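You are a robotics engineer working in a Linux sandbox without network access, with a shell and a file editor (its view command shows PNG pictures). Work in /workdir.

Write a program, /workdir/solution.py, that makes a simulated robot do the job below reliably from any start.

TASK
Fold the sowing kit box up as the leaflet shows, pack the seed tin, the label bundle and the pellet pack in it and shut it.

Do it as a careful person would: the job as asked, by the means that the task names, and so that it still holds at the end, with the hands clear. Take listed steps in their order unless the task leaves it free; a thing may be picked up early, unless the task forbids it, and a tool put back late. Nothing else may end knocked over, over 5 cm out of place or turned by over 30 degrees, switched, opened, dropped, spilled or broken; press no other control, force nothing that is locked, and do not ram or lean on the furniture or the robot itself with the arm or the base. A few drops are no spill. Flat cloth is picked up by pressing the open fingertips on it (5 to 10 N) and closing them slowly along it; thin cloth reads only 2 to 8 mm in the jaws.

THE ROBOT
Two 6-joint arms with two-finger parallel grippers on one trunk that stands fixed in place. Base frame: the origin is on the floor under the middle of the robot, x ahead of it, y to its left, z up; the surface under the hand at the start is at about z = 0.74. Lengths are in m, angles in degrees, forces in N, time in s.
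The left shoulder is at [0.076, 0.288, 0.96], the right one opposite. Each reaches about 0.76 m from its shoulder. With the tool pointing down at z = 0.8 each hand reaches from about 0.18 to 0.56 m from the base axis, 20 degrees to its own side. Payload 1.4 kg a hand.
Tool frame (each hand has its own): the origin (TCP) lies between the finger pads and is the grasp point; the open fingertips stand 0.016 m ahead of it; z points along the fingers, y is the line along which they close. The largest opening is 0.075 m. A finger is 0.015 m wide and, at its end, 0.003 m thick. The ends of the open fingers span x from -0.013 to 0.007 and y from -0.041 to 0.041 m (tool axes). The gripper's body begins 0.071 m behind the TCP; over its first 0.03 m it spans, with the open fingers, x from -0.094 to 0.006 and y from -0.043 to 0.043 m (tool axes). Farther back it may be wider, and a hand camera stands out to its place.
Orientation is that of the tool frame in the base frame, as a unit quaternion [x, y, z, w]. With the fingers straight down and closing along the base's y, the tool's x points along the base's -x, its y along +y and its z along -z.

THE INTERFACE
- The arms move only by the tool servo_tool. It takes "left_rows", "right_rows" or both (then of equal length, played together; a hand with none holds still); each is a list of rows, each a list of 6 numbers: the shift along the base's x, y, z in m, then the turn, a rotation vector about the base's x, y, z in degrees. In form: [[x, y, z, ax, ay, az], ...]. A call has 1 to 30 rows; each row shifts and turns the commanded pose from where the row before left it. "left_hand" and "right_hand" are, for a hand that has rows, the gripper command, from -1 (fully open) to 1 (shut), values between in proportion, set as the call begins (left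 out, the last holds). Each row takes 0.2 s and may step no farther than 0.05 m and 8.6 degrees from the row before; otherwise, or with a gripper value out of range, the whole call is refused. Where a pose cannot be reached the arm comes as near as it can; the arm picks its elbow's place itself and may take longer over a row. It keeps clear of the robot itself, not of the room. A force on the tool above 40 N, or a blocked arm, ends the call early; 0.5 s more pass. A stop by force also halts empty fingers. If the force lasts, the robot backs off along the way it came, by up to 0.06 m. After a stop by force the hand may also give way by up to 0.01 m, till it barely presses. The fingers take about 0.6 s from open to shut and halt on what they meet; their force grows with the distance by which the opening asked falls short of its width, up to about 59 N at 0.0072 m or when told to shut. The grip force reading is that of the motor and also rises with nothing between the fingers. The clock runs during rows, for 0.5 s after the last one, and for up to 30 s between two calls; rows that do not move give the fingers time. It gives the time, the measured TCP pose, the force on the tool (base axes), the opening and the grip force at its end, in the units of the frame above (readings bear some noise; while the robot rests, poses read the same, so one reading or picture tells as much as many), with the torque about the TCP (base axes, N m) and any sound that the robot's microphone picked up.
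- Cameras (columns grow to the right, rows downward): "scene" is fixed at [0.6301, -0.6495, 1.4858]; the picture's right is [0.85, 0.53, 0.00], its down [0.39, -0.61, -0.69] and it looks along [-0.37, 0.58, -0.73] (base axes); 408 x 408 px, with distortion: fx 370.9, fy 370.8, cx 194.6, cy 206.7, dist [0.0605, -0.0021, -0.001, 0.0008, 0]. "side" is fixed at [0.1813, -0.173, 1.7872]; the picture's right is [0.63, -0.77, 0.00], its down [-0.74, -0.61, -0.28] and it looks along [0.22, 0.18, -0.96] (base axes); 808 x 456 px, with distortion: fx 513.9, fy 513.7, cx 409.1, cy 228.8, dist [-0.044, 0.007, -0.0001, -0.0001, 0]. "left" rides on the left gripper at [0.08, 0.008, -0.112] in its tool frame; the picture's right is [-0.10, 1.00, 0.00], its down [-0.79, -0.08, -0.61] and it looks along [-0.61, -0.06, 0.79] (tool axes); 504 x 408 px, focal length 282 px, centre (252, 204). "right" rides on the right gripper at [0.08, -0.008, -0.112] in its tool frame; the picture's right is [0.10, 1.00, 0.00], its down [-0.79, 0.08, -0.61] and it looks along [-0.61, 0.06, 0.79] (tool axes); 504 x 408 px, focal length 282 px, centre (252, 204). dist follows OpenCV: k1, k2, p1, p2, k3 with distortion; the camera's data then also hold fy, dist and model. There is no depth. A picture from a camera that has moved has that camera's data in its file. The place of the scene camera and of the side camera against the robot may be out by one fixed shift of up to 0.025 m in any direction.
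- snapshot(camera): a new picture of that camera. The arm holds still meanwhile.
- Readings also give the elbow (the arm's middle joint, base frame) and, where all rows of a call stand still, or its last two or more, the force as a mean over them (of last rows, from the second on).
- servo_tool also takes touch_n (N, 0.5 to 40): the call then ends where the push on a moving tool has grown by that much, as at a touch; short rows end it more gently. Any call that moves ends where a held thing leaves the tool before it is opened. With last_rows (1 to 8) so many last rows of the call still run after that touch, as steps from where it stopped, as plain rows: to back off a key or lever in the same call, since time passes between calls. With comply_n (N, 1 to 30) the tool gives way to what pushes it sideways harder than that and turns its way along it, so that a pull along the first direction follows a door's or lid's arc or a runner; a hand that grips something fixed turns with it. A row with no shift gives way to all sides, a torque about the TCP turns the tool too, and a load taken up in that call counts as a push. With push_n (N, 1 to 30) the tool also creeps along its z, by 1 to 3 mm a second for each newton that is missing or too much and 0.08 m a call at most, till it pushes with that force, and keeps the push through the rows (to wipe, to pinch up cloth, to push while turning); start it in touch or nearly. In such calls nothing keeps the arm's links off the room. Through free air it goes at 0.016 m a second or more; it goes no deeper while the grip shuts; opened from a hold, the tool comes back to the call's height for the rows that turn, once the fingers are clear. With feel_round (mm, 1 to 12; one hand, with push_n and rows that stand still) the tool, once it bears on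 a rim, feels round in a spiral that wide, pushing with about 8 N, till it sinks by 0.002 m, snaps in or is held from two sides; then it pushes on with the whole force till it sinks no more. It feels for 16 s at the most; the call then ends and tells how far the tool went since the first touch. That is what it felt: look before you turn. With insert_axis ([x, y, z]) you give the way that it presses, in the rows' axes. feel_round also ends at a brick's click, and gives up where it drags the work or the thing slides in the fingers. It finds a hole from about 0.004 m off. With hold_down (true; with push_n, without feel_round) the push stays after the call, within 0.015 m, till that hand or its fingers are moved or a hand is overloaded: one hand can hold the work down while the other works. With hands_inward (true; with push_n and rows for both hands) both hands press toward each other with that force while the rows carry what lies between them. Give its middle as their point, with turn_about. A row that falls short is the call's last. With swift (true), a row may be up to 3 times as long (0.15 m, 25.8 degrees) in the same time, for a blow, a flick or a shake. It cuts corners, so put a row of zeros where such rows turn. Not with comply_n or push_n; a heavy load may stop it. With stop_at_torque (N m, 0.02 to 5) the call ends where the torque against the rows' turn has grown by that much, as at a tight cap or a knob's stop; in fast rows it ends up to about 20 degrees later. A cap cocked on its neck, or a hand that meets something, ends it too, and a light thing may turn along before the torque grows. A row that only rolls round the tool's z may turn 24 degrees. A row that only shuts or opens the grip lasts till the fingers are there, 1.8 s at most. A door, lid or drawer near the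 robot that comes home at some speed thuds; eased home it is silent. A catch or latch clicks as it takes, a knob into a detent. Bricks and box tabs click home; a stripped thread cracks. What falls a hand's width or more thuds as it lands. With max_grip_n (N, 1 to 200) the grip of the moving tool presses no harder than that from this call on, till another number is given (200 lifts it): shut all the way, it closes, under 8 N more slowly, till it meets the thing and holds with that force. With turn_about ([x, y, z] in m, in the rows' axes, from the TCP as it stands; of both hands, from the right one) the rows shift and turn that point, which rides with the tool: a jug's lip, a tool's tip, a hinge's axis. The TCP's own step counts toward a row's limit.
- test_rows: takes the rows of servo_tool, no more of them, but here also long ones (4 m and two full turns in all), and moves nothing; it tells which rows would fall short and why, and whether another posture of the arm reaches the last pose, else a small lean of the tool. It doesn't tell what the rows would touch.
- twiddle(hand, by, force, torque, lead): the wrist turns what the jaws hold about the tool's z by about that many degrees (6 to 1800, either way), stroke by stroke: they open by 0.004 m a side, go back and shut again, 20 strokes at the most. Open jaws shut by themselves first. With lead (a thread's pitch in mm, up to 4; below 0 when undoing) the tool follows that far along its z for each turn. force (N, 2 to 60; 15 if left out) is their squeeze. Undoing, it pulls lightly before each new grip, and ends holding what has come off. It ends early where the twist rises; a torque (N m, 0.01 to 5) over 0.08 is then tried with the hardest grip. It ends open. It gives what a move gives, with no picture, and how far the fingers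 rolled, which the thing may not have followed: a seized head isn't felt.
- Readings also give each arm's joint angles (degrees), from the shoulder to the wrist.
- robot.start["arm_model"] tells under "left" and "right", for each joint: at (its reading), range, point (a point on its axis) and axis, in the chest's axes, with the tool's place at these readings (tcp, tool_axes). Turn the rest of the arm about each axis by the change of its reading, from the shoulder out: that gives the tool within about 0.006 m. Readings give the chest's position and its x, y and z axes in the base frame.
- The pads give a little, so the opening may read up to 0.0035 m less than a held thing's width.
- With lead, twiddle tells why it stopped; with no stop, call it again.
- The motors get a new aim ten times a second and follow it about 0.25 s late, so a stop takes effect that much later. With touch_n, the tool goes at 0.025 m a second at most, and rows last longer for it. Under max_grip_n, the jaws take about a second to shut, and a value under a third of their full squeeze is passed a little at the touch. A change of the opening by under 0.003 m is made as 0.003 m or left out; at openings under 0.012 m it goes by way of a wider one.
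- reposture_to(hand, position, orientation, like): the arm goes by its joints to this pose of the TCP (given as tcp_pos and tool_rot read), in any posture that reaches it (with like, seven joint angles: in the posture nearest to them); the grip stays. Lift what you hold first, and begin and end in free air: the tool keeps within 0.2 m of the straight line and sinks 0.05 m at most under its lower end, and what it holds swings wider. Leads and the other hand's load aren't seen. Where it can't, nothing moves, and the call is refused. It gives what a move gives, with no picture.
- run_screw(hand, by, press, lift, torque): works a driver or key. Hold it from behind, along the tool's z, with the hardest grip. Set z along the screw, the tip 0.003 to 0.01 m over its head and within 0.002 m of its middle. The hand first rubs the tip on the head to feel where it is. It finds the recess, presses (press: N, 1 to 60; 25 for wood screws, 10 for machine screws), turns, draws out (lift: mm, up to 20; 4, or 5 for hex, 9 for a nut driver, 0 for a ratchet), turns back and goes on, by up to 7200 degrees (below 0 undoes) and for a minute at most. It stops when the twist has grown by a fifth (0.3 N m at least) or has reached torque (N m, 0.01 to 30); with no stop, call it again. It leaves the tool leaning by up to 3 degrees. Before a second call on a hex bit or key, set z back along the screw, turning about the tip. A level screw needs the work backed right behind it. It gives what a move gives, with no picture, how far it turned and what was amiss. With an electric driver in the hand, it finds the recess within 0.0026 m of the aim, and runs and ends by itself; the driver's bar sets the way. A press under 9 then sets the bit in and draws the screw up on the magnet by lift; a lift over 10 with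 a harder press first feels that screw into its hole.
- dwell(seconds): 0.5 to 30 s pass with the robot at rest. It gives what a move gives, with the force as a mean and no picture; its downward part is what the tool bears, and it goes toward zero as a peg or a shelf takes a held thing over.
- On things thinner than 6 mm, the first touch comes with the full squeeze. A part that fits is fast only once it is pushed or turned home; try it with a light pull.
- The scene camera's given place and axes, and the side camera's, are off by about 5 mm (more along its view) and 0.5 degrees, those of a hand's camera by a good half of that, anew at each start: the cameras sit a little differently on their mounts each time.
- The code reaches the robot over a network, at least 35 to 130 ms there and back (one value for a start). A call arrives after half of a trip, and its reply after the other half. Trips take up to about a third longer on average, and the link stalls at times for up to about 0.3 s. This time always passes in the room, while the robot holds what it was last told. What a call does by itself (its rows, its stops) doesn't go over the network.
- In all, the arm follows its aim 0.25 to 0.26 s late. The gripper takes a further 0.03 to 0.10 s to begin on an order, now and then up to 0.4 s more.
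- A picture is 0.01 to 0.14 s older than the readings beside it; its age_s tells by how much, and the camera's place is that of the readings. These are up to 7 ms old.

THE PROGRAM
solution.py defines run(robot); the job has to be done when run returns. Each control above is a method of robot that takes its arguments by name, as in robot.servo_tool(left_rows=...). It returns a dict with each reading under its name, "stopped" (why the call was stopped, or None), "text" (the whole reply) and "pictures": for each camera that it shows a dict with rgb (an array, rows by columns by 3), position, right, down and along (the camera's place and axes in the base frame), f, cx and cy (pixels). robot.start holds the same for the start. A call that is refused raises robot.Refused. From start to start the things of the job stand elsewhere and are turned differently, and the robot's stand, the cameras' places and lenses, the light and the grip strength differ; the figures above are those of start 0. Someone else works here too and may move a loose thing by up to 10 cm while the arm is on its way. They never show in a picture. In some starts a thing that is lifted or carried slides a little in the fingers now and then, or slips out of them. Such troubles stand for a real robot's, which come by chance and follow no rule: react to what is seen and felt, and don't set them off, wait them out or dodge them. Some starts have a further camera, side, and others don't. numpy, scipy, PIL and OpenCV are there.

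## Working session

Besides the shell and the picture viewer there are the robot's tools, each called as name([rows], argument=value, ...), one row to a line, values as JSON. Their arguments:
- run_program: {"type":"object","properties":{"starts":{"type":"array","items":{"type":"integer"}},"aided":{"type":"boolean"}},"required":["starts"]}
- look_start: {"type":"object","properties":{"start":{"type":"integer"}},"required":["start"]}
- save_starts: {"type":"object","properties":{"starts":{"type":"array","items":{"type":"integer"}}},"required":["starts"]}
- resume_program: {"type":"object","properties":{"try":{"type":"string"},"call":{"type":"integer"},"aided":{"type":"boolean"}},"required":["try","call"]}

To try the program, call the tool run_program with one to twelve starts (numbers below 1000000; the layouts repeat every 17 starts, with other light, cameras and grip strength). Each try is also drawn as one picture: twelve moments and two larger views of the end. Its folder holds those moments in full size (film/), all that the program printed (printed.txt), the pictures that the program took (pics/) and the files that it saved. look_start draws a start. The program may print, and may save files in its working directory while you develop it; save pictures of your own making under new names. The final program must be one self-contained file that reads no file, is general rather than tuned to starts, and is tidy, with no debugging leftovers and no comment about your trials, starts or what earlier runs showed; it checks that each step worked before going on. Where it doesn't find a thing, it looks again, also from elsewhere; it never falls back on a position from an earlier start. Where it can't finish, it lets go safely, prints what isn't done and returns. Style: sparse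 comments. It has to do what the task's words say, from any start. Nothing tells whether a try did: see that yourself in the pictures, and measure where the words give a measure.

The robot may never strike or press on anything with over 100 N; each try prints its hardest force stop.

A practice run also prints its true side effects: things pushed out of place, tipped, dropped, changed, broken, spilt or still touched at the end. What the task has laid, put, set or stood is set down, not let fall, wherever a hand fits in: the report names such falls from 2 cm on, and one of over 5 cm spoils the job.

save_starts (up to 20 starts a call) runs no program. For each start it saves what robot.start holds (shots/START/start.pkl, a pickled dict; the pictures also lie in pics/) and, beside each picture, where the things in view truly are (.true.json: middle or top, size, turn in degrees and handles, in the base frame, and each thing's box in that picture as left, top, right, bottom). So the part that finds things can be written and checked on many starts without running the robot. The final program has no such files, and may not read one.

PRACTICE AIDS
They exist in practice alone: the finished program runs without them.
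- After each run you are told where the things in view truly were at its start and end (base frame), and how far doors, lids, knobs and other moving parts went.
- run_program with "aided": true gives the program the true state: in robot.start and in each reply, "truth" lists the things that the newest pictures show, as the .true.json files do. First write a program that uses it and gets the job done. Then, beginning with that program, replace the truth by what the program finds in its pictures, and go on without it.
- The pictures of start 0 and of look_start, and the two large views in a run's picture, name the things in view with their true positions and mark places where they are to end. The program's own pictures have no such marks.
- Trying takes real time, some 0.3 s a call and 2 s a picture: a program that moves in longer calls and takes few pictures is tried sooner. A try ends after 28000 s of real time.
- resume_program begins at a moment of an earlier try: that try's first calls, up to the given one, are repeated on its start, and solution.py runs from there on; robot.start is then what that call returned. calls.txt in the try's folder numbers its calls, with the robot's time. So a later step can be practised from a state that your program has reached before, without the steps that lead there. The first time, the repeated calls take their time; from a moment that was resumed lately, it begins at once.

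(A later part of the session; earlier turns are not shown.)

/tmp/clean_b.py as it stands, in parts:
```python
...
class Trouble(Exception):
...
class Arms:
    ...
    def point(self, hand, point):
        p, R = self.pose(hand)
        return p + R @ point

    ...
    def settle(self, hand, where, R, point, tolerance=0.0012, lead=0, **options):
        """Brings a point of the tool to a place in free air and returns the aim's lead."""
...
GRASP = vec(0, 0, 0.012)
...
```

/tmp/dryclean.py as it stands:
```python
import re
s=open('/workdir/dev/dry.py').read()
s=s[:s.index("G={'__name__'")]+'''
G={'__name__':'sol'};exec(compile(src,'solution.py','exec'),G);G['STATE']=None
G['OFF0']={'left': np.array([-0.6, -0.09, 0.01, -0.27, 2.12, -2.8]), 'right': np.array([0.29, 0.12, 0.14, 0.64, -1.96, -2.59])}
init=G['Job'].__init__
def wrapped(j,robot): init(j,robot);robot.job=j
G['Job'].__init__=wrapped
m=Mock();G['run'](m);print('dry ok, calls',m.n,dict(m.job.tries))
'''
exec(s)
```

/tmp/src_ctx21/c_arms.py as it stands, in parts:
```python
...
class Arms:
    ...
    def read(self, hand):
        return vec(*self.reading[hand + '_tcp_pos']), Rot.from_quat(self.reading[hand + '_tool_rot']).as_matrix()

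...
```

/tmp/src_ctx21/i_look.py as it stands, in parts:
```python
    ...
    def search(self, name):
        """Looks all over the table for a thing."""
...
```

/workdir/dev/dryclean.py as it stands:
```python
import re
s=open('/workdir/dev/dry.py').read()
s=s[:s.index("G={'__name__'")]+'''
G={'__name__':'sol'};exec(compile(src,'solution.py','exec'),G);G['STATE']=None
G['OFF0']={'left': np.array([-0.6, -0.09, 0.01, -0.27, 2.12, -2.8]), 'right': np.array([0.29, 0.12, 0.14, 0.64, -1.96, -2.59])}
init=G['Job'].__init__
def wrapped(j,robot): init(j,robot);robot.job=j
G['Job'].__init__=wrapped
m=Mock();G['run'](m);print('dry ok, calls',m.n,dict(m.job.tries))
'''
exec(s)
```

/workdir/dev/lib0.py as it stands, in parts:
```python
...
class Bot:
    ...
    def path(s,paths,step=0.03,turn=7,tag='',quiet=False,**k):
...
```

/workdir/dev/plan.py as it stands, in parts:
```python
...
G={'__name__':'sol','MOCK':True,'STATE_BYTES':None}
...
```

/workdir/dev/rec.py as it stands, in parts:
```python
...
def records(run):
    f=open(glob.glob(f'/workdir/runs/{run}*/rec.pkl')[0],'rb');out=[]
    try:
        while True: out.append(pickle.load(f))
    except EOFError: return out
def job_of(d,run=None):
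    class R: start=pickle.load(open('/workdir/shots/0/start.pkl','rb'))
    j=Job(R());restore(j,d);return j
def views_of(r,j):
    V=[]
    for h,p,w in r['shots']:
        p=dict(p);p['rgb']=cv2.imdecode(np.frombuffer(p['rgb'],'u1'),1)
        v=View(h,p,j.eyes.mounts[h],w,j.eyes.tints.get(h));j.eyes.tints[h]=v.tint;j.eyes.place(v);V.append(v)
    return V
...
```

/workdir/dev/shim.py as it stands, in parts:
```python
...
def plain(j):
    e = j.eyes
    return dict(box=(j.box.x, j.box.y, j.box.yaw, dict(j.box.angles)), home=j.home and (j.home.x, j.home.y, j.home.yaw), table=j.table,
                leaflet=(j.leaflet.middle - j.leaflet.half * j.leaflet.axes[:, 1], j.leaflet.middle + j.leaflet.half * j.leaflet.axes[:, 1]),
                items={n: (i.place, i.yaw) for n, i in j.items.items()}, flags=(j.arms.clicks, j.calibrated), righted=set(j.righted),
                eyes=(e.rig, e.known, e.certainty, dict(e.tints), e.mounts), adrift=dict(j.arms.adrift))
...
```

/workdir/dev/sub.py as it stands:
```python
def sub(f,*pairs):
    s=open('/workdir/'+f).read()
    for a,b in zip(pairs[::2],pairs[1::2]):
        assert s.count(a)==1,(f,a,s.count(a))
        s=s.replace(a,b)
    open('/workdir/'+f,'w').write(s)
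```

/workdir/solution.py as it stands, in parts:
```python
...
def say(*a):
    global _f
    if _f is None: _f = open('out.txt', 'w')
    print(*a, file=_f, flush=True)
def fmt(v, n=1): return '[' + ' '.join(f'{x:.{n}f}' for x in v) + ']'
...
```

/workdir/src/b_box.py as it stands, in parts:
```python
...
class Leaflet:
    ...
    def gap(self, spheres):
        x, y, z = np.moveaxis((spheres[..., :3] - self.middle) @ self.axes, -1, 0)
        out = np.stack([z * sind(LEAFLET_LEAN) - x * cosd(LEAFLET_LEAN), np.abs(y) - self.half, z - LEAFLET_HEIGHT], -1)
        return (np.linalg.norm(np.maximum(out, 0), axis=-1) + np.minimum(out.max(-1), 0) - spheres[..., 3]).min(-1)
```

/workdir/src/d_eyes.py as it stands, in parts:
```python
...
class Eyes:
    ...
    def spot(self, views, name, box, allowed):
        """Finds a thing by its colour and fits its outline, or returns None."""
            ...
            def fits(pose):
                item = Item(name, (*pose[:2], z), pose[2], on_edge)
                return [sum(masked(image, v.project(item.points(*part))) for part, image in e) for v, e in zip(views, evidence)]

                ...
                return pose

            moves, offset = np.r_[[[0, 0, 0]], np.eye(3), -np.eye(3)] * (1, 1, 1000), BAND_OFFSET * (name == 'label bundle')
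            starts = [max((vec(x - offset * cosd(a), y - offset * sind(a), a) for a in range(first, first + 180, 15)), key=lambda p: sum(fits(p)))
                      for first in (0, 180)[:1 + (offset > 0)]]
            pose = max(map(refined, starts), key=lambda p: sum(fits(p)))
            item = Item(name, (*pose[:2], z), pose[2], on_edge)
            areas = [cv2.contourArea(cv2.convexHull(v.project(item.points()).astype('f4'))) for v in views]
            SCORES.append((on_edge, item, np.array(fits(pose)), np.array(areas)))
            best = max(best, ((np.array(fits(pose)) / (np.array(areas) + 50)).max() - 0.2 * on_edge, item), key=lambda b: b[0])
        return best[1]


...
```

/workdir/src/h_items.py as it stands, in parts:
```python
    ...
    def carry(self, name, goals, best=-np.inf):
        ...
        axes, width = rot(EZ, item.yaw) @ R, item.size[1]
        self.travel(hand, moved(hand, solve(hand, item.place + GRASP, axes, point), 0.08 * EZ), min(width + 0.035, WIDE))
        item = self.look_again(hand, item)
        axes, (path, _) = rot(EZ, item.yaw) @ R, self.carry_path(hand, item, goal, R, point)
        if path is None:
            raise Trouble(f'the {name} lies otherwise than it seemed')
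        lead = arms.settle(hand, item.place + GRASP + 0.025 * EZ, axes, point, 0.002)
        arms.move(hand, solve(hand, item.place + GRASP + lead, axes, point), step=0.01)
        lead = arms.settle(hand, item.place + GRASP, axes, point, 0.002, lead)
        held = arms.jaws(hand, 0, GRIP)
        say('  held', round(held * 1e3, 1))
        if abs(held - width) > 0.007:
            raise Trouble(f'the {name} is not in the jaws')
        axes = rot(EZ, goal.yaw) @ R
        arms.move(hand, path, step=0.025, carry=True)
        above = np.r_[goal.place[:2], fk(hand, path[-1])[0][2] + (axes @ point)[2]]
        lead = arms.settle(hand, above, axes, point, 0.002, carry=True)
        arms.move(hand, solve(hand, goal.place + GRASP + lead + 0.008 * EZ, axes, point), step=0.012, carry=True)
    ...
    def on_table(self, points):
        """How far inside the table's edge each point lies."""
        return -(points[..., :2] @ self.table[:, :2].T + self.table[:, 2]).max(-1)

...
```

```bash
cd /workdir && sed -n 104,150p dev/shim.py | cut -c1-260; cat > dev/edge.py <<'E'
import sys;sys.path.insert(0,'/workdir/dev')
from rec import *
G['SCORES']=S=[]
for run in sys.argv[1:]:
    R=records(run)
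    out=[]
    for k,r in enumerate(R):
        if k%4 and r['kind'] not in('HOVER','SEARCH') and k<len(R)-14: continue
        if r['kind'] in ('SURVEY','CALIBRATE'): continue
        j=job_of(r['after']); V=views_of(r,j)
        if j.table is None: continue
        t=r['truth'].get('pellet pack')
        sets=[V] if len(V)<=2 else [[v] for v in V]
        for v in sets:
            S.clear()
            j.eyes.spot(v,'pellet pack',j.box,lambda p:j.on_table(p)>-0.04 and j.leaflet.gap(np.r_[p,0][None])>0)
            if S:
                f=max((a/(b+50)).max() for e,i,a,b in S if not e); e=max((a/(b+50)).max() for e,i,a,b in S if e)
                out.append(f"{'E' if t['centre'][2]>0.758 else ''}{f:.2f}/{e:.2f}")
    print(run,' '.join(out),flush=True)
E
python - <<'E'
import sys;sys.path.insert(0,'/workdir/dev')
from rec import *
r=records('093_start118')[-3];print(r.keys(),r['kind'])
E
```

```text
        Job.__init__(j, spy); spy.job = j
        if MOCK: robot.job = j
        take = j.eyes.take
        def taking(hand):
            v = take(hand); r = spy.shot; p = dict(r['pictures'][hand]); p['rgb'] = cv2.imencode('.png', np.asarray(p['rgb']))[1].tobytes()
            j.shots.append((hand, p, j.arms.width(hand))); j.seen.update(spy.fresh if r.get('truth') else {}); return v
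        j.eyes.take = taking
        j.tries.update(OPT.get('tries', {}))
        if STATE: restore(j, STATE['job']); j.arms.aim = dict(STATE['aim']); j.holder = STATE['holder']; j.held_at = STATE['held_at']
    def noted(j, kind, fn, *a, **extra):
        j.shots, j.seen = [], {}; before = plain(j); t = time.process_time()
        try: return fn(j, *a)
        finally:
            record(kind, n=j.spy.n, doing=j.doing, before=before, after=plain(j), shots=j.shots, truth=dict(j.spy.truth), seen=list(j.seen), **extra)
            b = j.box; o = f'{kind.upper()} #{j.spy.n} t{j.spy.last["t"]:.0f} cpu{time.process_time() - t:.1f} box {b.x*1e3:.0f} {b.y*1e3:.0f} {b.yaw:.1f}'
            if 'sowing kit box' in j.spy.truth:
                T = j.spy.box(); o += f' err {(b.x-T.x)*1e3:.1f} {(b.y-T.y)*1e3:.1f} {wrap(b.yaw-T.yaw):.1f}'
                o += ' ' + ' '.join(f"{SHORT[n]}={T.angles[n]:.0f}" + ('' if n in j.seen else '?') + (f'({b.angles[n]-T.angles[n]:+.0f})' if abs(b.angles[n]-T.angles[n]) > 1.5 else '') for n in PANELS if max(abs(T.angles[n]), abs(b.angles[n])) > 1.5)
                for n, i in j.items.items():
                    if n in j.seen and (kind != 'look' or np.linalg.norm(i.place[:2] - j.seen[n]['centre'][:2]) > 0.006): o += f" {n[-6:]}{fmt((i.place[:2] - j.seen[n]['centre'][:2]) * 1e3, 0)}" + ('' if i.round else f"{wrap(i.yaw - j.seen[n]['yaw'], 180):.0f}
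                if OPT['trust'] and kind == 'look' and not MOCK: j.box = (T if np.hypot(b.x - T.x, b.y - T.y) > 0.007 or abs(wrap(b.yaw - T.yaw)) > 2 else b).bent({n: T.angles[n] if n in j.seen else b.angles[n] for n in PANELS})
            else: o += ' ' + ' '.join(f'{SHORT[n]}={a:.0f}' for n, a in b.angles.items() if abs(a) > 1.5)
            say(o, *[f'MISSING {n}' for n in SIZES if n not in j.items]); j.spy.keep()
    def survey(j):
        if STATE: return
        j.noted('survey', Job.survey); d = plain(j)
        xs = np.arange(0.1, 0.45, 0.002); ys = np.arange(-0.7, 0, 0.002)
        say('  leaflet', *[fmt(p[:2], 3) for p in d['leaflet']], 'near', round(xs[np.argmax(j.on_table(np.c_[xs, 0 * xs]) > 0)], 3), 'right', round(ys[np.argmax(j.on_table(np.c_[0 * ys + 0.42, ys]) > 0)], 3), 'home', fmt(d['home'], 3), 'rig', *[fmt(r[:9]) for 
    def calibrate(j):
        j.noted('calibrate', Job.calibrate); say('  rig', *[fmt(r) for r in j.eyes.rig.reshape(2, -1)])
    def look(j, changed=(), loose=()): j.noted('look', Job.look, changed, loose, changed=list(changed), loose=list(loose))
    def look_again(j, hand, item): return j.noted('hover', Job.look_again, hand, item, name=item.name)
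    def inspect(j, name): return j.noted('inspect', Job.inspect, name, name=name)
    def search(j, name): j.noted('search', Job.search, name, name=name)
    def steps(j):
        for step in Job.steps(j):
            if OPT['until'] and re.search(OPT['until'], step[0]) or j.tries[step[0]] >= OPT['limit'] and 'slide' not in step[0]: raise Stop
            yield step
def run(robot):
    job = DevJob(robot)
    try: job.work(); say('DONE')
    except Stop: say('STOPPED')
    except Trouble as trouble:
        say('FAILED', job.doing, trouble); job.recover()
    except Exception:
        import traceback; say('CRASH', traceback.format_exc())
        if MOCK: raise
dict_keys(['kind', 'n', 'doing', 'before', 'after', 'shots', 'truth', 'seen', 'name']) search
```

```bash
cd /workdir && sed -i "s/r\['kind'\] not in('HOVER','SEARCH')/r['kind'] not in('hover','search')/; s/('SURVEY','CALIBRATE')/('survey','calibrate')/" dev/edge.py && sed -i 's/items={n: (i.place, i.yaw) for/items={n: (i.place, i.yaw, i.on_edge) for/' dev/shim.py && export OMP_NUM_THREADS=1 OPENBLAS_NUM_THREADS=1 && (python dev/edge.py 093_start118 093_start107 093_start108 093_start109 093_start110 093_start111 > /tmp/e1.txt 2>&1 & python dev/edge.py 093_start112 093_start113 093_start114 093_start115 093_start116 093_start117 > /tmp/e2.txt 2>&1; wait; cat /tmp/e1.txt /tmp/e2.txt)
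```

```text
093_start118 0.33/0.35 0.39/0.28 0.70/0.56 1.01/0.78 0.80/0.50 0.75/0.36 0.79/0.50 0.05/0.00 0.77/0.48 0.77/0.78 0.84/0.60 0.96/0.71 0.51/0.34 0.97/0.80 E0.33/0.92 E0.05/0.27 E-0.31/-0.72 E0.22/1.02 E-0.49/-0.37 E0.11/0.38 E0.03/0.00 E0.14/0.98 E0.03/0.08 E-0.28/-0.67 E0.13/0.99 E-0.00/0.00 E0.10/0.39 E-0.72/-0.76 E0.23/1.01 E0.07/0.23 E-0.49/-0.50 E0.14/0.98 E0.25/0.46 E0.10/0.42 E-0.28/-0.31 E0.13/0.98 E0.03/0.09 E0.07/0.10 E0.12/0.98 E-0.03/-0.01 E0.05/0.27 E0.30/0.91 E0.18/1.01 E-0.49/-0.46 E0.05/0.04 E0.11/0.43 E0.28/0.92 E0.63/0.91 E-0.67/-0.66
093_start107 -0.00/0.02 0.74/0.72 0.42/0.55 0.29/0.22 0.79/0.64 0.88/0.69 0.83/0.63 0.84/0.66 0.00/0.05 0.23/0.20 0.86/0.60 0.33/0.25 0.83/0.58 0.87/0.59 0.90/0.60 0.21/0.23 0.87/0.63 0.87/0.61 0.87/0.70 0.96/0.88 -0.60/-0.64
093_start108 0.99/0.80 0.84/0.47 0.96/0.69 0.81/0.41 0.95/0.81 0.85/0.44 0.80/0.33 0.80/0.44 0.28/0.30 0.83/0.52 0.84/0.52 0.79/0.48 0.81/0.50 0.98/0.79 0.95/0.86 -0.66/-0.63
093_start109 0.19/0.14 1.00/0.62 0.83/0.39 0.94/0.66 0.51/0.74 0.83/0.59 0.78/0.68 0.61/0.48 0.85/0.61 0.89/0.43 0.92/0.64 0.90/0.61 0.02/0.05 0.92/0.68 0.89/0.65 0.79/0.56 0.83/0.60 0.25/0.18 0.89/0.69 -0.64/-0.65
093_start110 0.83/0.28 0.71/0.49 0.80/0.43 0.98/0.80 0.84/0.44 0.49/0.43 0.69/0.48 0.80/0.71 0.88/0.62 0.87/0.40 0.87/0.42 0.88/0.53 0.87/0.49 0.86/0.44 0.84/0.53 0.08/0.20 0.85/0.58 0.73/0.41 0.84/0.56 0.76/0.61 0.93/0.83 -0.65/-0.61
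093_start111 0.06/0.08 0.91/0.74 0.88/0.55 1.00/0.83 0.86/0.48 0.77/0.36 0.79/0.71 0.92/0.83 0.86/0.44 0.78/0.41 0.80/0.46 0.84/0.46 0.83/0.45 0.81/0.51 0.29/0.42 0.83/0.62 0.08/0.04 0.84/0.61 0.98/0.80 0.95/0.76 -0.61/-0.59
093_start112 1.00/0.75 0.83/0.51 0.72/0.56 0.91/0.62 0.77/0.61 0.50/0.50 0.80/0.42 0.78/0.40 0.85/0.64 0.86/0.65 0.86/0.65 0.00/0.00 0.85/0.64 0.38/0.30 0.87/0.66 1.00/0.81 0.98/0.94 -0.62/-0.63
093_start113 0.98/0.78 0.49/0.37 0.83/0.47 0.98/0.81 0.25/0.28 0.83/0.53 0.76/0.44 0.67/0.44 0.69/0.47 0.74/0.39 0.81/0.51 0.67/0.49 0.79/0.50 0.73/0.45 0.27/0.37 0.80/0.55 0.96/0.72 0.83/0.57 0.97/0.81 0.92/0.81 -0.63/-0.61
093_start114 0.20/0.16 0.31/0.21 0.82/0.49 0.71/0.58 0.86/0.52 0.03/0.03 0.43/0.19 0.80/0.49 0.73/0.39 0.70/0.46 0.91/0.56 0.62/0.50 0.95/0.46 0.56/0.43 0.62/0.50 0.87/0.63 0.79/0.49 1.00/0.83 0.97/0.89 -0.56/-0.59
093_start115 0.86/0.71 0.51/0.22 0.83/0.53 0.57/0.24 0.57/0.21 0.14/0.15 0.46/0.20 0.74/0.36 0.12/0.17 0.55/0.38 0.32/0.20 0.58/0.39 0.54/0.36 0.59/0.47 0.55/0.37 0.58/0.41 0.41/0.28 0.38/0.30 -0.20/0.01
093_start116 0.45/0.42 0.93/0.96 0.72/0.58 0.92/0.58 0.48/0.71 0.93/0.62 0.70/0.60 0.91/0.55 0.48/0.29 0.90/0.50 0.80/0.50 0.88/0.53 0.88/0.56 0.89/0.62 0.81/0.61 -0.13/-0.08 0.76/0.58 0.81/0.60 0.58/0.40 0.87/0.78 -0.57/-0.62
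093_start117 0.98/0.71 0.86/0.45 1.01/0.81 0.69/0.37 0.46/0.22 0.85/0.50 0.56/0.25 0.47/0.31 0.71/0.38 0.76/0.31 0.72/0.43 0.76/0.34 0.79/0.44 0.66/0.36 1.00/0.74 0.77/0.44 0.79/0.46 0.99/0.80 0.95/0.85 -0.66/-0.60
```

```bash
cd /workdir && python - <<'E'
import sys
sys.path.insert(0,'/workdir/dev')
from sub import sub
sub('src/d_eyes.py',
"            SCORES.append((on_edge, item, np.array(fits(pose)), np.array(areas)))\n", "",
"- 0.2 * on_edge, item)", "- 0.35 * on_edge, item)")
E
for r in 109 112 114 115 108; do ./ss 093_start$r | grep -E -A14 "^STEP pack" | grep -E "^(STEP pack|carry|pull|TROUBLE|REACH|  held|#|STEP slide)" | cut -c1-170; echo; done; ./ss 093_start113 | grep -B6 -A12 "surprise left side 85" | cut -c1-200
```

```text
STEP pack the seed tin 1
carry seed tin 31.4 right [-0.00 -0.00 1.00] to [347 -68 743] 324
  held 51.9
STEP pack the label bundle 1
REACH no way to carry the label bundle to the box
STEP pack the label bundle 2
carry label bundle -8.2 left [-0.39 0.63 0.67] to [480 340 740] 180
  held 19.9
STEP pack the label bundle 3
carry label bundle 13.2 left [-0.26 0.00 0.97] to [383 -1 743] 180
  held 19.9
STEP pack the pellet pack 1
carry pellet pack 22.4 right [-0.00 -0.00 1.00] to [406 -59 743] 270
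  held 44.2

STEP pack the seed tin 1
carry seed tin 26.7 right [-0.50 -0.04 0.87] to [459 -57 743] 1
  held 52.1
STEP pack the label bundle 1
carry label bundle -6.9 left [-0.47 0.58 0.67] to [500 340 740] 180
TROUBLE the label bundle lies otherwise than it seemed
STEP pack the label bundle 2
pull label bundle right [-0.70 -0.36 0.62] [645 38 754] [-5 -100 0]
STEP pack the label bundle 3
pull label bundle right [-0.66 -0.24 0.71] [651 -71 754] [-64 -76 0]
STEP pack the label bundle 4
carry label bundle 11.4 right [-0.32 0.38 0.87] to [422 4 743] 181
  held 20.0
STEP pack the pellet pack 1
carry pellet pack 31.2 right [-0.00 -0.00 1.00] to [394 -60 743] 91
  held 44.2

STEP pack the seed tin 1
carry seed tin 31.4 right [-0.00 -0.00 1.00] to [344 -51 743] -4
  held 51.8
STEP pack the label bundle 1
carry label bundle 17.7 right [-0.35 -0.35 0.87] to [386 2 743] -4
  held 19.8
STEP pack the pellet pack 1
REACH no way to carry the pellet pack to the box
STEP pack the pellet pack 2
carry pellet pack 4.6 right [-0.58 0.27 0.77] to [520 -300 740] 180
  held 44.2
STEP pack the pellet pack 3
carry pellet pack 21.7 right [-0.00 -0.00 1.00] to [405 -52 743] 270
  held 44.2

STEP pack the seed tin 1
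carry seed tin 32.1 right [-0.00 -0.00 1.00] to [389 -61 743] 1
#735 R[16 -254 3] w63 f[0 -1 0]  stopped in row 1 (right hand): the force on the tool passed its limit at 40 N (the readings are from after the stop); the
TROUBLE stopped in row 1 (right hand): the force on the tool passed its limit at 40 N (the readings are from after the stop); the commanded pose is now the measured one
STEP pack the seed tin 2
carry seed tin 31.6 right [-0.00 -0.00 1.00] to [389 -59 743] 21
  held 52.3
STEP pack the label bundle 1
pull label bundle right [-0.78 0.10 0.62] [755 -180 754] [-68 73 0]
STEP pack the label bundle 2
pull label bundle right [-0.65 -0.44 0.62] [749 -160 754] [-70 72 0]
STEP pack the label bundle 3
pull label bundle right [-0.73 -0.29 0.62] [711 -61 754] [-79 62 0]
STEP pack the label bundle 4
pull label bundle right [-0.45 -0.54 0.71] [610 50 754] [0 -100 0]
STEP pack the label bundle 5
carry label bundle -7.8 right [-0.32 -0.67 0.67] to [430 2 743] 181
  held 19.9
STEP pack the pellet pack 1
carry pellet pack 23.8 right [-0.25 0.06 0.97] to [447 -58 743] 271
  held 44.1

STEP pack the seed tin 1
carry seed tin -9.7 right [-0.72 -0.18 0.67] to [520 -340 740] 0
TROUBLE the seed tin lies otherwise than it seemed
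STEP pack the seed tin 2
pull seed tin right [-0.85 0.05 0.53] [764 -93 756] [-96 -29 0]
STEP pack the seed tin 3
carry seed tin 26.3 right [-0.50 -0.02 0.87] to [415 -67 743] 341
  held 51.9
STEP pack the label bundle 1
carry label bundle 16.6 right [-0.50 0.00 0.87] to [377 -7 743] 181
  held 19.9
STEP pack the pellet pack 1
carry pellet pack 30.8 right [-0.00 -0.00 1.00] to [350 -71 743] 271
  held 44.1
```

```bash
cd /workdir && ./seg 093_start115 727 740; for r in 109 110 114; do ./oe 093_start$r | grep -B9 -A3 "passed its limit at" | grep -v TROUBLE | cut -c1-170; echo; done; ./oe 093_start113 | grep -B22 -A6 "surprise left side 85" | cut -c1-200
```

```text
#727 R[5 -254 31] w75 f[0 0 0]
#728 R[6 -256 30] w75 f[0 -1 -1]
#729 R[5 -256 20] w75 f[0 -1 -9]
#730 R[5 -256 20] w75 f[0 1 -8]
#731 R[5 -256 19] w75 f[0 0 -15]
#732 R[6 -255 19] w75 f[0 1 -18]
#733 R[6 -255 18] w75 f[1 0 -22]
#734 R[7 -256 18] w75 f[0 0 -26]
#735 R[16 -254 3] w63 f[0 -1 0]  stopped in row 1 (right hand): the force on the tool passed its limit at 40 N (the readings are from after the stop); the
TROUBLE stopped in row 1 (right hand): the force on the tool passed its limit at 40 N (the readings are from after the stop); the commanded pose is now the measured one
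#736 L[-54 429 249] w0 f[0 0 0]
#737 R[19 -254 2] w66 f[0 0 -2]
#738 R[18 -253 96] w66 f[-2 -1 0]
#739 R[-62 -336 243] w66 f[-1 0 -1]
#740 R[-61 -59 290] w0 f[1 0 1]
#583 R[3 -73 20] w8 f[-1 -2 -2]
  squeezed 8.5
#584 R[3 -73 20] w9 f[-2 0 -2]
#585 R[3 -73 20] w9 f[-1 -1 -1]
#586 L[3 54 6] w0 f[1 -1 -15] R[3 -73 20] w9 f[2 2 -1] WT=72 IW=109
#587 L[2 54 6] w0 f[1 -2 -14] R[2 -73 23] w10 f[2 4 -5] WT=74 IW=106 BW=2 box 385 -59 2.9 tilt1
#588 L[2 54 6] w0 f[0 -2 -14] R[2 -73 23] w12 f[0 4 -6] FW=91 WT=79 IW=101 box 385 -59 3.1 tilt2
#589 L[2 54 7] w0 f[2 -2 -14] R[2 -74 25] w14 f[0 4 -7] WT=80 BW=3 box 385 -59 3.2 tilt2 heard: click, click
#590 R[2 -75 27] w14 f[-2 1 -3] FW=90 box 385 -59 3.2 tilt3
#591 R[1 -76 25] w19 f[2 1 -1] WT=79 IW=100 BW=0 LBE=94 box 385 -59 3.0 stopped in row 1 (left hand): the force on the tool passed its limit at 40 N (the readings are fro
#592 L[4 51 9] w0 f[0 0 0]
#593 L[-20 79 90] w0 f[-1 -1 1] LBE=90 box 382 -58 3.0
#594 R[5 -77 26] w19 f[-1 1 0]

lift left side right 1 0 42 [-78.5 -30.0 3.0]
#167 R[-112 -32 59] w64 f[0 -1 -1]
#168 R[-109 -30 9] w64 f[1 0 -1]
#169 R[-108 -31 9] w64 f[0 0 0]
#170 R[-109 -32 2] w64 f[1 0 -3]
#171 R[-111 -30 1] w64 f[-2 -1 -21]
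  past 0.7
  askew 0.3
  askew 0.3
#172 R[-108 -33 4] w48 f[-1 -1 0] LS=1 LFE=1 box 381 -37 -0.1 stopped in row 4 (right hand): the force on the tool passed its limit at 40 N (the readings are from after t
#173 L[-18 421 246] w0 f[-1 0 0]
#174 R[-108 -31 3] w47 f[0 0 -2]
#175 R[-111 -31 99] w48 f[0 0 1]

#506 L[-98 214 9] w56 f[0 0 -1]
#507 L[-98 214 9] w56 f[0 0 -1]
#508 L[-98 214 9] w56 f[0 0 0]
#509 L[-97 213 9] w56 f[1 0 0]
#510 L[-99 215 2] w56 f[2 0 -4]
#511 L[-102 214 1] w56 f[-2 1 -22]
  past 1.3
  askew 0.1
  askew 0.1
#512 L[-97 216 4] w41 f[0 0 -1] LLW=1 box 374 -42 -2.1 stopped in row 4 (left hand): the force on the tool passed its limit at 40 N (the readings are from after the stop)
#513 L[-99 215 2] w44 f[-1 -1 -1]  box 374 -42 -2.2
#514 L[-103 215 100] w44 f[-1 0 1]
#515 R[0 -337 242] w0 f[1 1 0]

#522 L[-2 53 4] w0 f[-3 1 -8] R[2 -62 34] w38 f[2 0 -4] WT=76 IW=42 LFE=91 RS=88 | err 53 51 [-2 -6 -3] slid [-2 -1 0] ff [0 3 -5.4] felt [0.8 0.7 -6.4]
#523 L[-2 54 4] w0 f[-2 2 -9] R[4 -60 29] w35 f[1 -1 -3] FW=90 WT=84 LS=89 LFE=90 LBE=100 RS=89 RFE=93 | err 55 54 [-4 -7 -2] slid [-2 0 0] ff [0 2.8 -5.0] felt [0.4 -0.2 -5.8]
#524 L[-1 54 4] w0 f[-1 1 -8] R[3 -63 25] w31 f[0 1 -4] FW=88 WT=88 IW=50 LFE=89 RFE=89 | err 58 56 [-3 -4 -3] slid [-2 0 0] ff [0 2.6 -4.5] felt [0.3 -0.2 -6.4]
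#525 L[-1 55 3] w0 f[-1 2 -9] R[3 -65 18] w28 f[0 -1 -3] WT=96 IW=53 LS=90 LFE=90 RS=90 RFE=90 | err 60 59 [-3 -3 0] slid [-2 1 0] ff [0 2.5 -4.1] felt [0.1 -1.1 -5.2]
#526 L[-1 55 4] w0 f[-2 3 -6] R[3 -64 18] w28 f[-1 -2 -3] | err 60 59 [-2 -3 1] slid [-2 1 0] ff [0 2.5 -4.1] felt [-0.1 -1.4 -4.7]
#527 L[0 56 4] w0 f[-2 1 -8] R[3 -66 18] w28 f[1 -1 -3] WT=97 box 398 -44 -6.8 | err 60 60 [-2 -2 1] slid [-1 1 0] ff [0 2.5 -4.1] felt [-0.3 -1.6 -4.1]
#528 L[0 54 4] w0 f[-1 2 -7] R[3 -73 20] w9 f[1 -2 -2] FW=90 WT=70 IW=110 box 398 -43 -6.2
#529 R[3 -73 20] w9 f[0 -2 -1]
#530 R[3 -73 20] w9 f[1 -2 -3]
  squeezed 8.7
#531 R[3 -73 20] w9 f[0 -1 -2]
#532 R[3 -73 20] w9 f[0 0 -2]
#533 L[-1 54 4] w0 f[-2 2 -8] R[1 -73 21] w9 f[2 2 -2] WT=71 IW=109 box 399 -43 -6.2
#534 L[0 54 4] w0 f[0 0 -10] R[2 -72 23] w10 f[2 4 -6] WT=75 IW=105 BW=1 box 399 -43 -6.0 tilt1
#535 L[0 55 4] w0 f[-1 0 -10] R[2 -73 24] w12 f[1 4 -6] WT=80 IW=101 BW=2 box 399 -43 -5.8 tilt2 heard: click, click
#536 R[1 -73 26] w12 f[1 1 -2] LBE=101
#537 R[3 -74 29] w16 f[-1 0 0] WT=79 IW=100 BW=0 LBE=100 box 399 -42 -5.9
#538 R[7 -71 32] w60 f[1 -1 0]
#539 R[7 -72 100] w60 f[-2 -1 0]
#540 L[1 54 78] w0 f[-1 1 1]  box 397 -42 -5.8
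#541 L[-77 106 244] w0 f[1 0 1]
#543 R[-48 -135 242] w0 f[0 -1 0]
   surprise left side 85 64 -534
   surprise left front ear 90 12 941
LOOK #544 t1012 cpu9.5 box 398 -40 -5.7 err 1.4 2.3 0.1 FW=90 WT=79 IW=100 LS=90(-26) LFE=90 LBE=100(-3) RS=90(+3) RFE=90 RBE=87 bundle[15 -1]0
STEP slide the box within reach 3
tow right [22 0 6] [-0.00 -0.00 1.00]
#545 L[-72 412 245] w0 f[0 0 0]
#546 R[3 -70 95] w40 f[2 1 1]
```

```bash
cd /workdir && cat src/c_arms.py; ./seg 093_start115 719 728
```

```text
class Trouble(Exception):
    pass


class OutOfReach(Trouble):
    pass


class Arms:
    """Both arms, moved along paths of joint readings."""

    def __init__(self, robot):
        self.robot = robot
        self.reading = robot.start
        MEASURED.update(NOMINAL)
        self.aim = {h: self.read(h) for h in HANDS}
        self.adrift = dict.fromkeys(HANDS, 0)
        self.fleeing, self.clicks = False, 0

    def call(self, control, **arguments):
        try:
            reply = getattr(self.robot, control)(**arguments)
        except self.robot.Refused as refusal:
            raise Trouble(f'{control} was refused: {refusal}') from None
        self.clicks += str(reply.get('heard')).count('click')
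        return reply

    def read(self, hand):
        return vec(*self.reading[hand + '_tcp_pos']), Rot.from_quat(self.reading[hand + '_tool_rot']).as_matrix()

    def width(self, hand):
        return self.reading[hand + '_width']

    def joints(self, hand):
        return ik(hand, *self.read(hand), NOMINAL)[0]

    def aimed(self, hand):
        return ik(hand, *self.aim[hand], NOMINAL)[0]

    def pose(self, hand):
        return fk(hand, self.joints(hand))

    def point(self, hand, point):
        p, R = self.pose(hand)
        return p + R @ point

    def spheres(self, hand):
        return arm_spheres(hand, self.joints(hand), self.width(hand))

    def force(self, hand, point):
        """The force that the hand puts on what it touches, from how far the joints give."""
        q = self.joints(hand)
        weight = 1 / vec(0.5, 0.5, 0.5, 0.07, 0.07, 0.07)
        torque = STIFFNESS * np.radians(self.aimed(hand) - q)
        return np.linalg.lstsq(jacobian(hand, q, point) * weight[:, None], weight * torque, rcond=None)[0]

    def run(self, paths, widths=None, step=0.03, turn=6.0, carry=False, **options):
        """Plays the paths together. Card that slips from between the fingers is no reason to stop."""
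        at = dict(self.aim)
        rows, knots = {h: [] for h in paths}, []
        for i in range(max(len(path) for path in paths.values())):
            moves = {}
            for h, path in paths.items():
                p, R = fk(h, path[min(i, len(path) - 1)], NOMINAL)
                moves[h] = np.r_[p - at[h][0], rotvec(R @ at[h][1].T)]
                at[h] = p, R
            size = max(max(np.linalg.norm(m[:3]) / step, np.linalg.norm(m[3:]) / turn) for m in moves.values())
            n = max(int(np.ceil(size - 1e-6)), 1)
            knots += [i] * n
            for h, m in moves.items():
                rows[h] += [(m / n).tolist()] * n
        grips = {h + '_hand': float(np.clip(1 - 2 * w / WIDE, -1, 1)) for h, w in (widths or {}).items()}
        for first in range(0, len(knots), 30):
            self.reading = self.call('servo_tool', **{h + '_rows': r[first:first + 30] for h, r in rows.items()}, **grips, **options)
            stop = self.reading['stopped']
            if stop:
                done = knots[first + int((re.findall(r'row (\d+)', stop) or [1])[0]) - 1]
                rest = {h: paths[h][min(done, len(paths[h]) - 1):] if h in paths else [self.aimed(h)] for h in HANDS}
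                self.aim, self.adrift = {h: self.read(h) for h in HANDS}, dict.fromkeys(HANDS, 0)
                if carry or 'left the tool' not in stop:
                    raise Trouble(stop)
                return self.run(rest, widths, step, turn, **options)
            for h in paths:
                short = ''.join(str(v) for k, v in self.reading.items() if k.startswith(h + ' hand out'))
                self.adrift[h] += sum(float(m) + float(d) / 500 for m, d in re.findall(r'by ([\d.]+) m and ([\d.]+) deg', short))
        self.aim = at
        if max(self.adrift[h] for h in paths) > 0.015 and not self.fleeing:
            raise Trouble('an arm fell short of its way')

    def rehome(self, hand, q):
        """Goes to a posture by an absolute order, after which the aim is known exactly again."""
        p, R = fk(hand, q, NOMINAL)
        self.reading = self.call('reposture_to', hand=hand, position=p.tolist(), orientation=Rot.from_matrix(R).as_quat().tolist())
        self.aim[hand], self.adrift[hand] = self.read(hand) if self.reading['stopped'] else (p, R), 0

    def move(self, hand, path, width=None, **options):
        self.run({hand: np.atleast_2d(path)}, None if width is None else {hand: width}, **options)

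    def jaws(self, hand, width, force=200, wait=4):
        """Opens or shuts the jaws where the hand is and waits till they rest."""
        self.move(hand, [self.aimed(hand)] * wait, width, max_grip_n=force)
        for _ in range(5):
            before = self.width(hand)
            self.move(hand, [self.aimed(hand)])
            if abs(self.width(hand) - before) < 0.0007:
                break
        return self.width(hand)

    def settle(self, hand, where, R, point, tolerance=0.0012, lead=0, **options):
        """Brings a point of the tool to a place in free air and returns the aim's lead."""
        for _ in range(5):
            self.move(hand, solve(hand, where + lead, R, point), step=0.015, **options)
            error = where - self.point(hand, point)
            if np.linalg.norm(error * (1, 1, 0.4)) < tolerance:
                break
            lead = lead + 0.6 * error
        return lead


def solve(hand, where, R, point, force=None):
    """Joint angles that put a point of the tool somewhere, and press there with a force."""
    q = ik(hand, where - apply(R, point), R)[0]
    return q if force is None else q + np.degrees(apply(jacobian(hand, q, point), force) / STIFFNESS)


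def most_press(hand, q, point):
    """The hardest push down that keeps the aim near enough to the tool for the arm not to count as blocked."""
    J = jacobian(hand, q, point)
    return 0.085 / np.linalg.norm((J * (J[..., 2] / STIFFNESS)[..., None]).sum(-2), axis=-1)


def pressing(hand, where, R, point, press, push=0):
    q = solve(hand, where, R, point)
    J = jacobian(hand, q, point)
    give = apply(J, push - np.minimum(press, most_press(hand, q, point))[..., None] * EZ) / STIFFNESS
    return q + np.degrees(give) / np.maximum(np.linalg.norm((J * give[..., None]).sum(-2), axis=-1, keepdims=True) / 0.087, 1)
#720 R[-62 25 291] w0 f[0 0 0]
LOOK #721 t1340 cpu2.6 box 425 -46 1.2 err 0.3 0.0 0.3 FW=90 WT=79 IW=100 BW=40(-4) L=0(+4) LF=58 LS=90(-2) LFE=90 LBE=93(-2) LLW=103(-7) RS=90(+3) RFE=90 RBE=94(+3) RLW=103(+4)
STEP pack the seed tin 1
carry seed tin 32.1 right [-0.00 -0.00 1.00] to [389 -61 743] 1
#722 L[-54 430 249] w0 f[2 1 0]
#723 R[10 -253 87] w75 f[1 0 0]
#724 R[10 -253 87] w75 f[1 0 1]
HOVER #725 t1349 cpu0.0 box 425 -46 1.2 err 0.3 0.0 0.3 FW=90 WT=79 IW=100 BW=40?(-4) L=0(+4) LF=58 LS=90(-2) LFE=90 LBE=93?(-2) LLW=103(-7) RS=90(+3) RFE=90 RBE=94(+3) RLW=103?(+4) ed tin[0 -2] bundle[1 0]-4 t pack[2 0]0
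#726 R[6 -253 33] w75 f[1 0 0]
#727 R[5 -254 31] w75 f[0 0 0]
#728 R[6 -256 30] w75 f[0 -1 -1]
```

```bash
cd /workdir && python - <<'E'
import glob,re
for f in sorted(glob.glob('runs/09[13]_start*/out.txt')):
    L=open(f).read().split('\n'); out=[]
    for i,l in enumerate(L):
        if l.startswith('HOVER'):
            seq=[]
            for m in L[i+1:i+18]:
                if not m.startswith('#'): break
                g=re.search(r'[LR]\[(-?\d+) (-?\d+) (-?\d+)\] w(\d+) f\[(-?\d+) (-?\d+) (-?\d+)\]',m)
                if g: seq.append((int(g[3]),int(g[7])))
            k=next((n for n in range(1,len(seq)) if seq[n][0]<seq[n-1][0]-7),None)
            if k: out.append(f'{seq[k][0]}/{seq[k][1]}>{seq[-1][0]}')
    print(f[5:17],' '.join(out))
E
```

```text
091_start106 8/1>4 5/0>3 7/-1>6 7/-1>3 4/0>3
091_start69/ 6/0>4 13/0>6
091_start72/ 8/0>6 6/-1>3
091_start77/ 5/0>2 4/-1>2 6/1>3 5/0>2 5/-1>4 5/-1>3
091_start81/ 9/0>6 7/0>4 21/1>9 22/1>4
091_start84/ 5/-1>3 5/-1>4 9/0>4
091_start85/ 8/0>3 26/0>5 6/1>3 6/0>4
091_start89/ 6/-1>5 6/-1>4 7/0>7 7/-2>5 8/-2>8 5/0>5 6/-2>6 7/-1>6
091_start90/ 5/0>3 9/0>6 6/1>3 6/0>3 7/0>4 6/-1>4
091_start94/ 5/-1>3 5/-1>4 8/0>4
091_start96/ 8/-1>5 5/-1>2 8/-1>4 6/-1>4 6/-1>4
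091_start99/ 5/0>2 5/-1>4 5/-1>4 6/0>5 16/-9>0 8/0>5
093_start107 9/-1>5 25/0>5 5/0>2 6/0>3 9/0>3 5/-1>4
093_start108 5/0>4 26/1>6 12/0>5 7/0>3
093_start109 7/-1>3 7/0>5 5/-1>2 9/0>9 6/0>5 5/0>4
093_start110 9/-1>6 6/0>3 7/-1>5 3/-2>3 4/-1>3 3/0>2
093_start111 5/-1>3 6/0>3 8/-1>3 6/1>2 6/0>4 26/0>3
093_start112 6/0>4 7/0>4 6/0>4 5/0>2
093_start113 7/0>5 8/0>2 25/0>2 7/-1>3 6/0>3
093_start114 5/0>4 9/-1>4 6/0>4 7/0>4 8/1>7 5/0>3
093_start115 8/0>6 20/-9>3 3/-1>2 13/-1>8 7/0>3
093_start116 7/-1>5 7/0>5 6/0>4 9/-1>6 6/0>4 4/0>3
093_start117 6/-1>4 5/-1>3 6/0>3 4/0>3 6/0>5 3/0>2
093_start118 6/0>3 6/-1>5 6/-1>4 6/0>5 5/-1>4 4/0>3
```

```bash
cd /workdir && python - <<'E'
import sys
sys.path.insert(0,'/workdir/dev')
from sub import sub
sub('src/h_items.py',
"        lead = arms.settle(hand, item.place + GRASP, axes, point, 0.002, lead)\n",
"""        if (arms.point(hand, point) - item.place - GRASP)[2] > 0.008 and arms.reading[hand + '_force'][2] > 4.5:
            raise Trouble(f'a finger came down on the {name}')
        lead = arms.settle(hand, item.place + GRASP, axes, point, 0.002, lead)
""")
E
python dev/build.py && cp solution.py /tmp/clean_b.py && python dev/dryclean.py 0 | tail -2 | cut -c1-300; grep -c "say(\|fmt(\|SCORES" solution.py
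```

```text
2230 lines, longest 199
Not done: could not slide the box within reach (every try failed), nor what follows it.
dry ok, calls 1028 {'put the label bundle aside': 1, 'slide the box within reach': 31, 'measure the blank': 1, 'lift the left side': 1, ('left side', 'right', 1): 1, 'lift the right side': 1, ('right side', 'right', -1): 1, 'fold the left side up': 1, 'fold the right side up': 1, 'lift the inner wal
0
```

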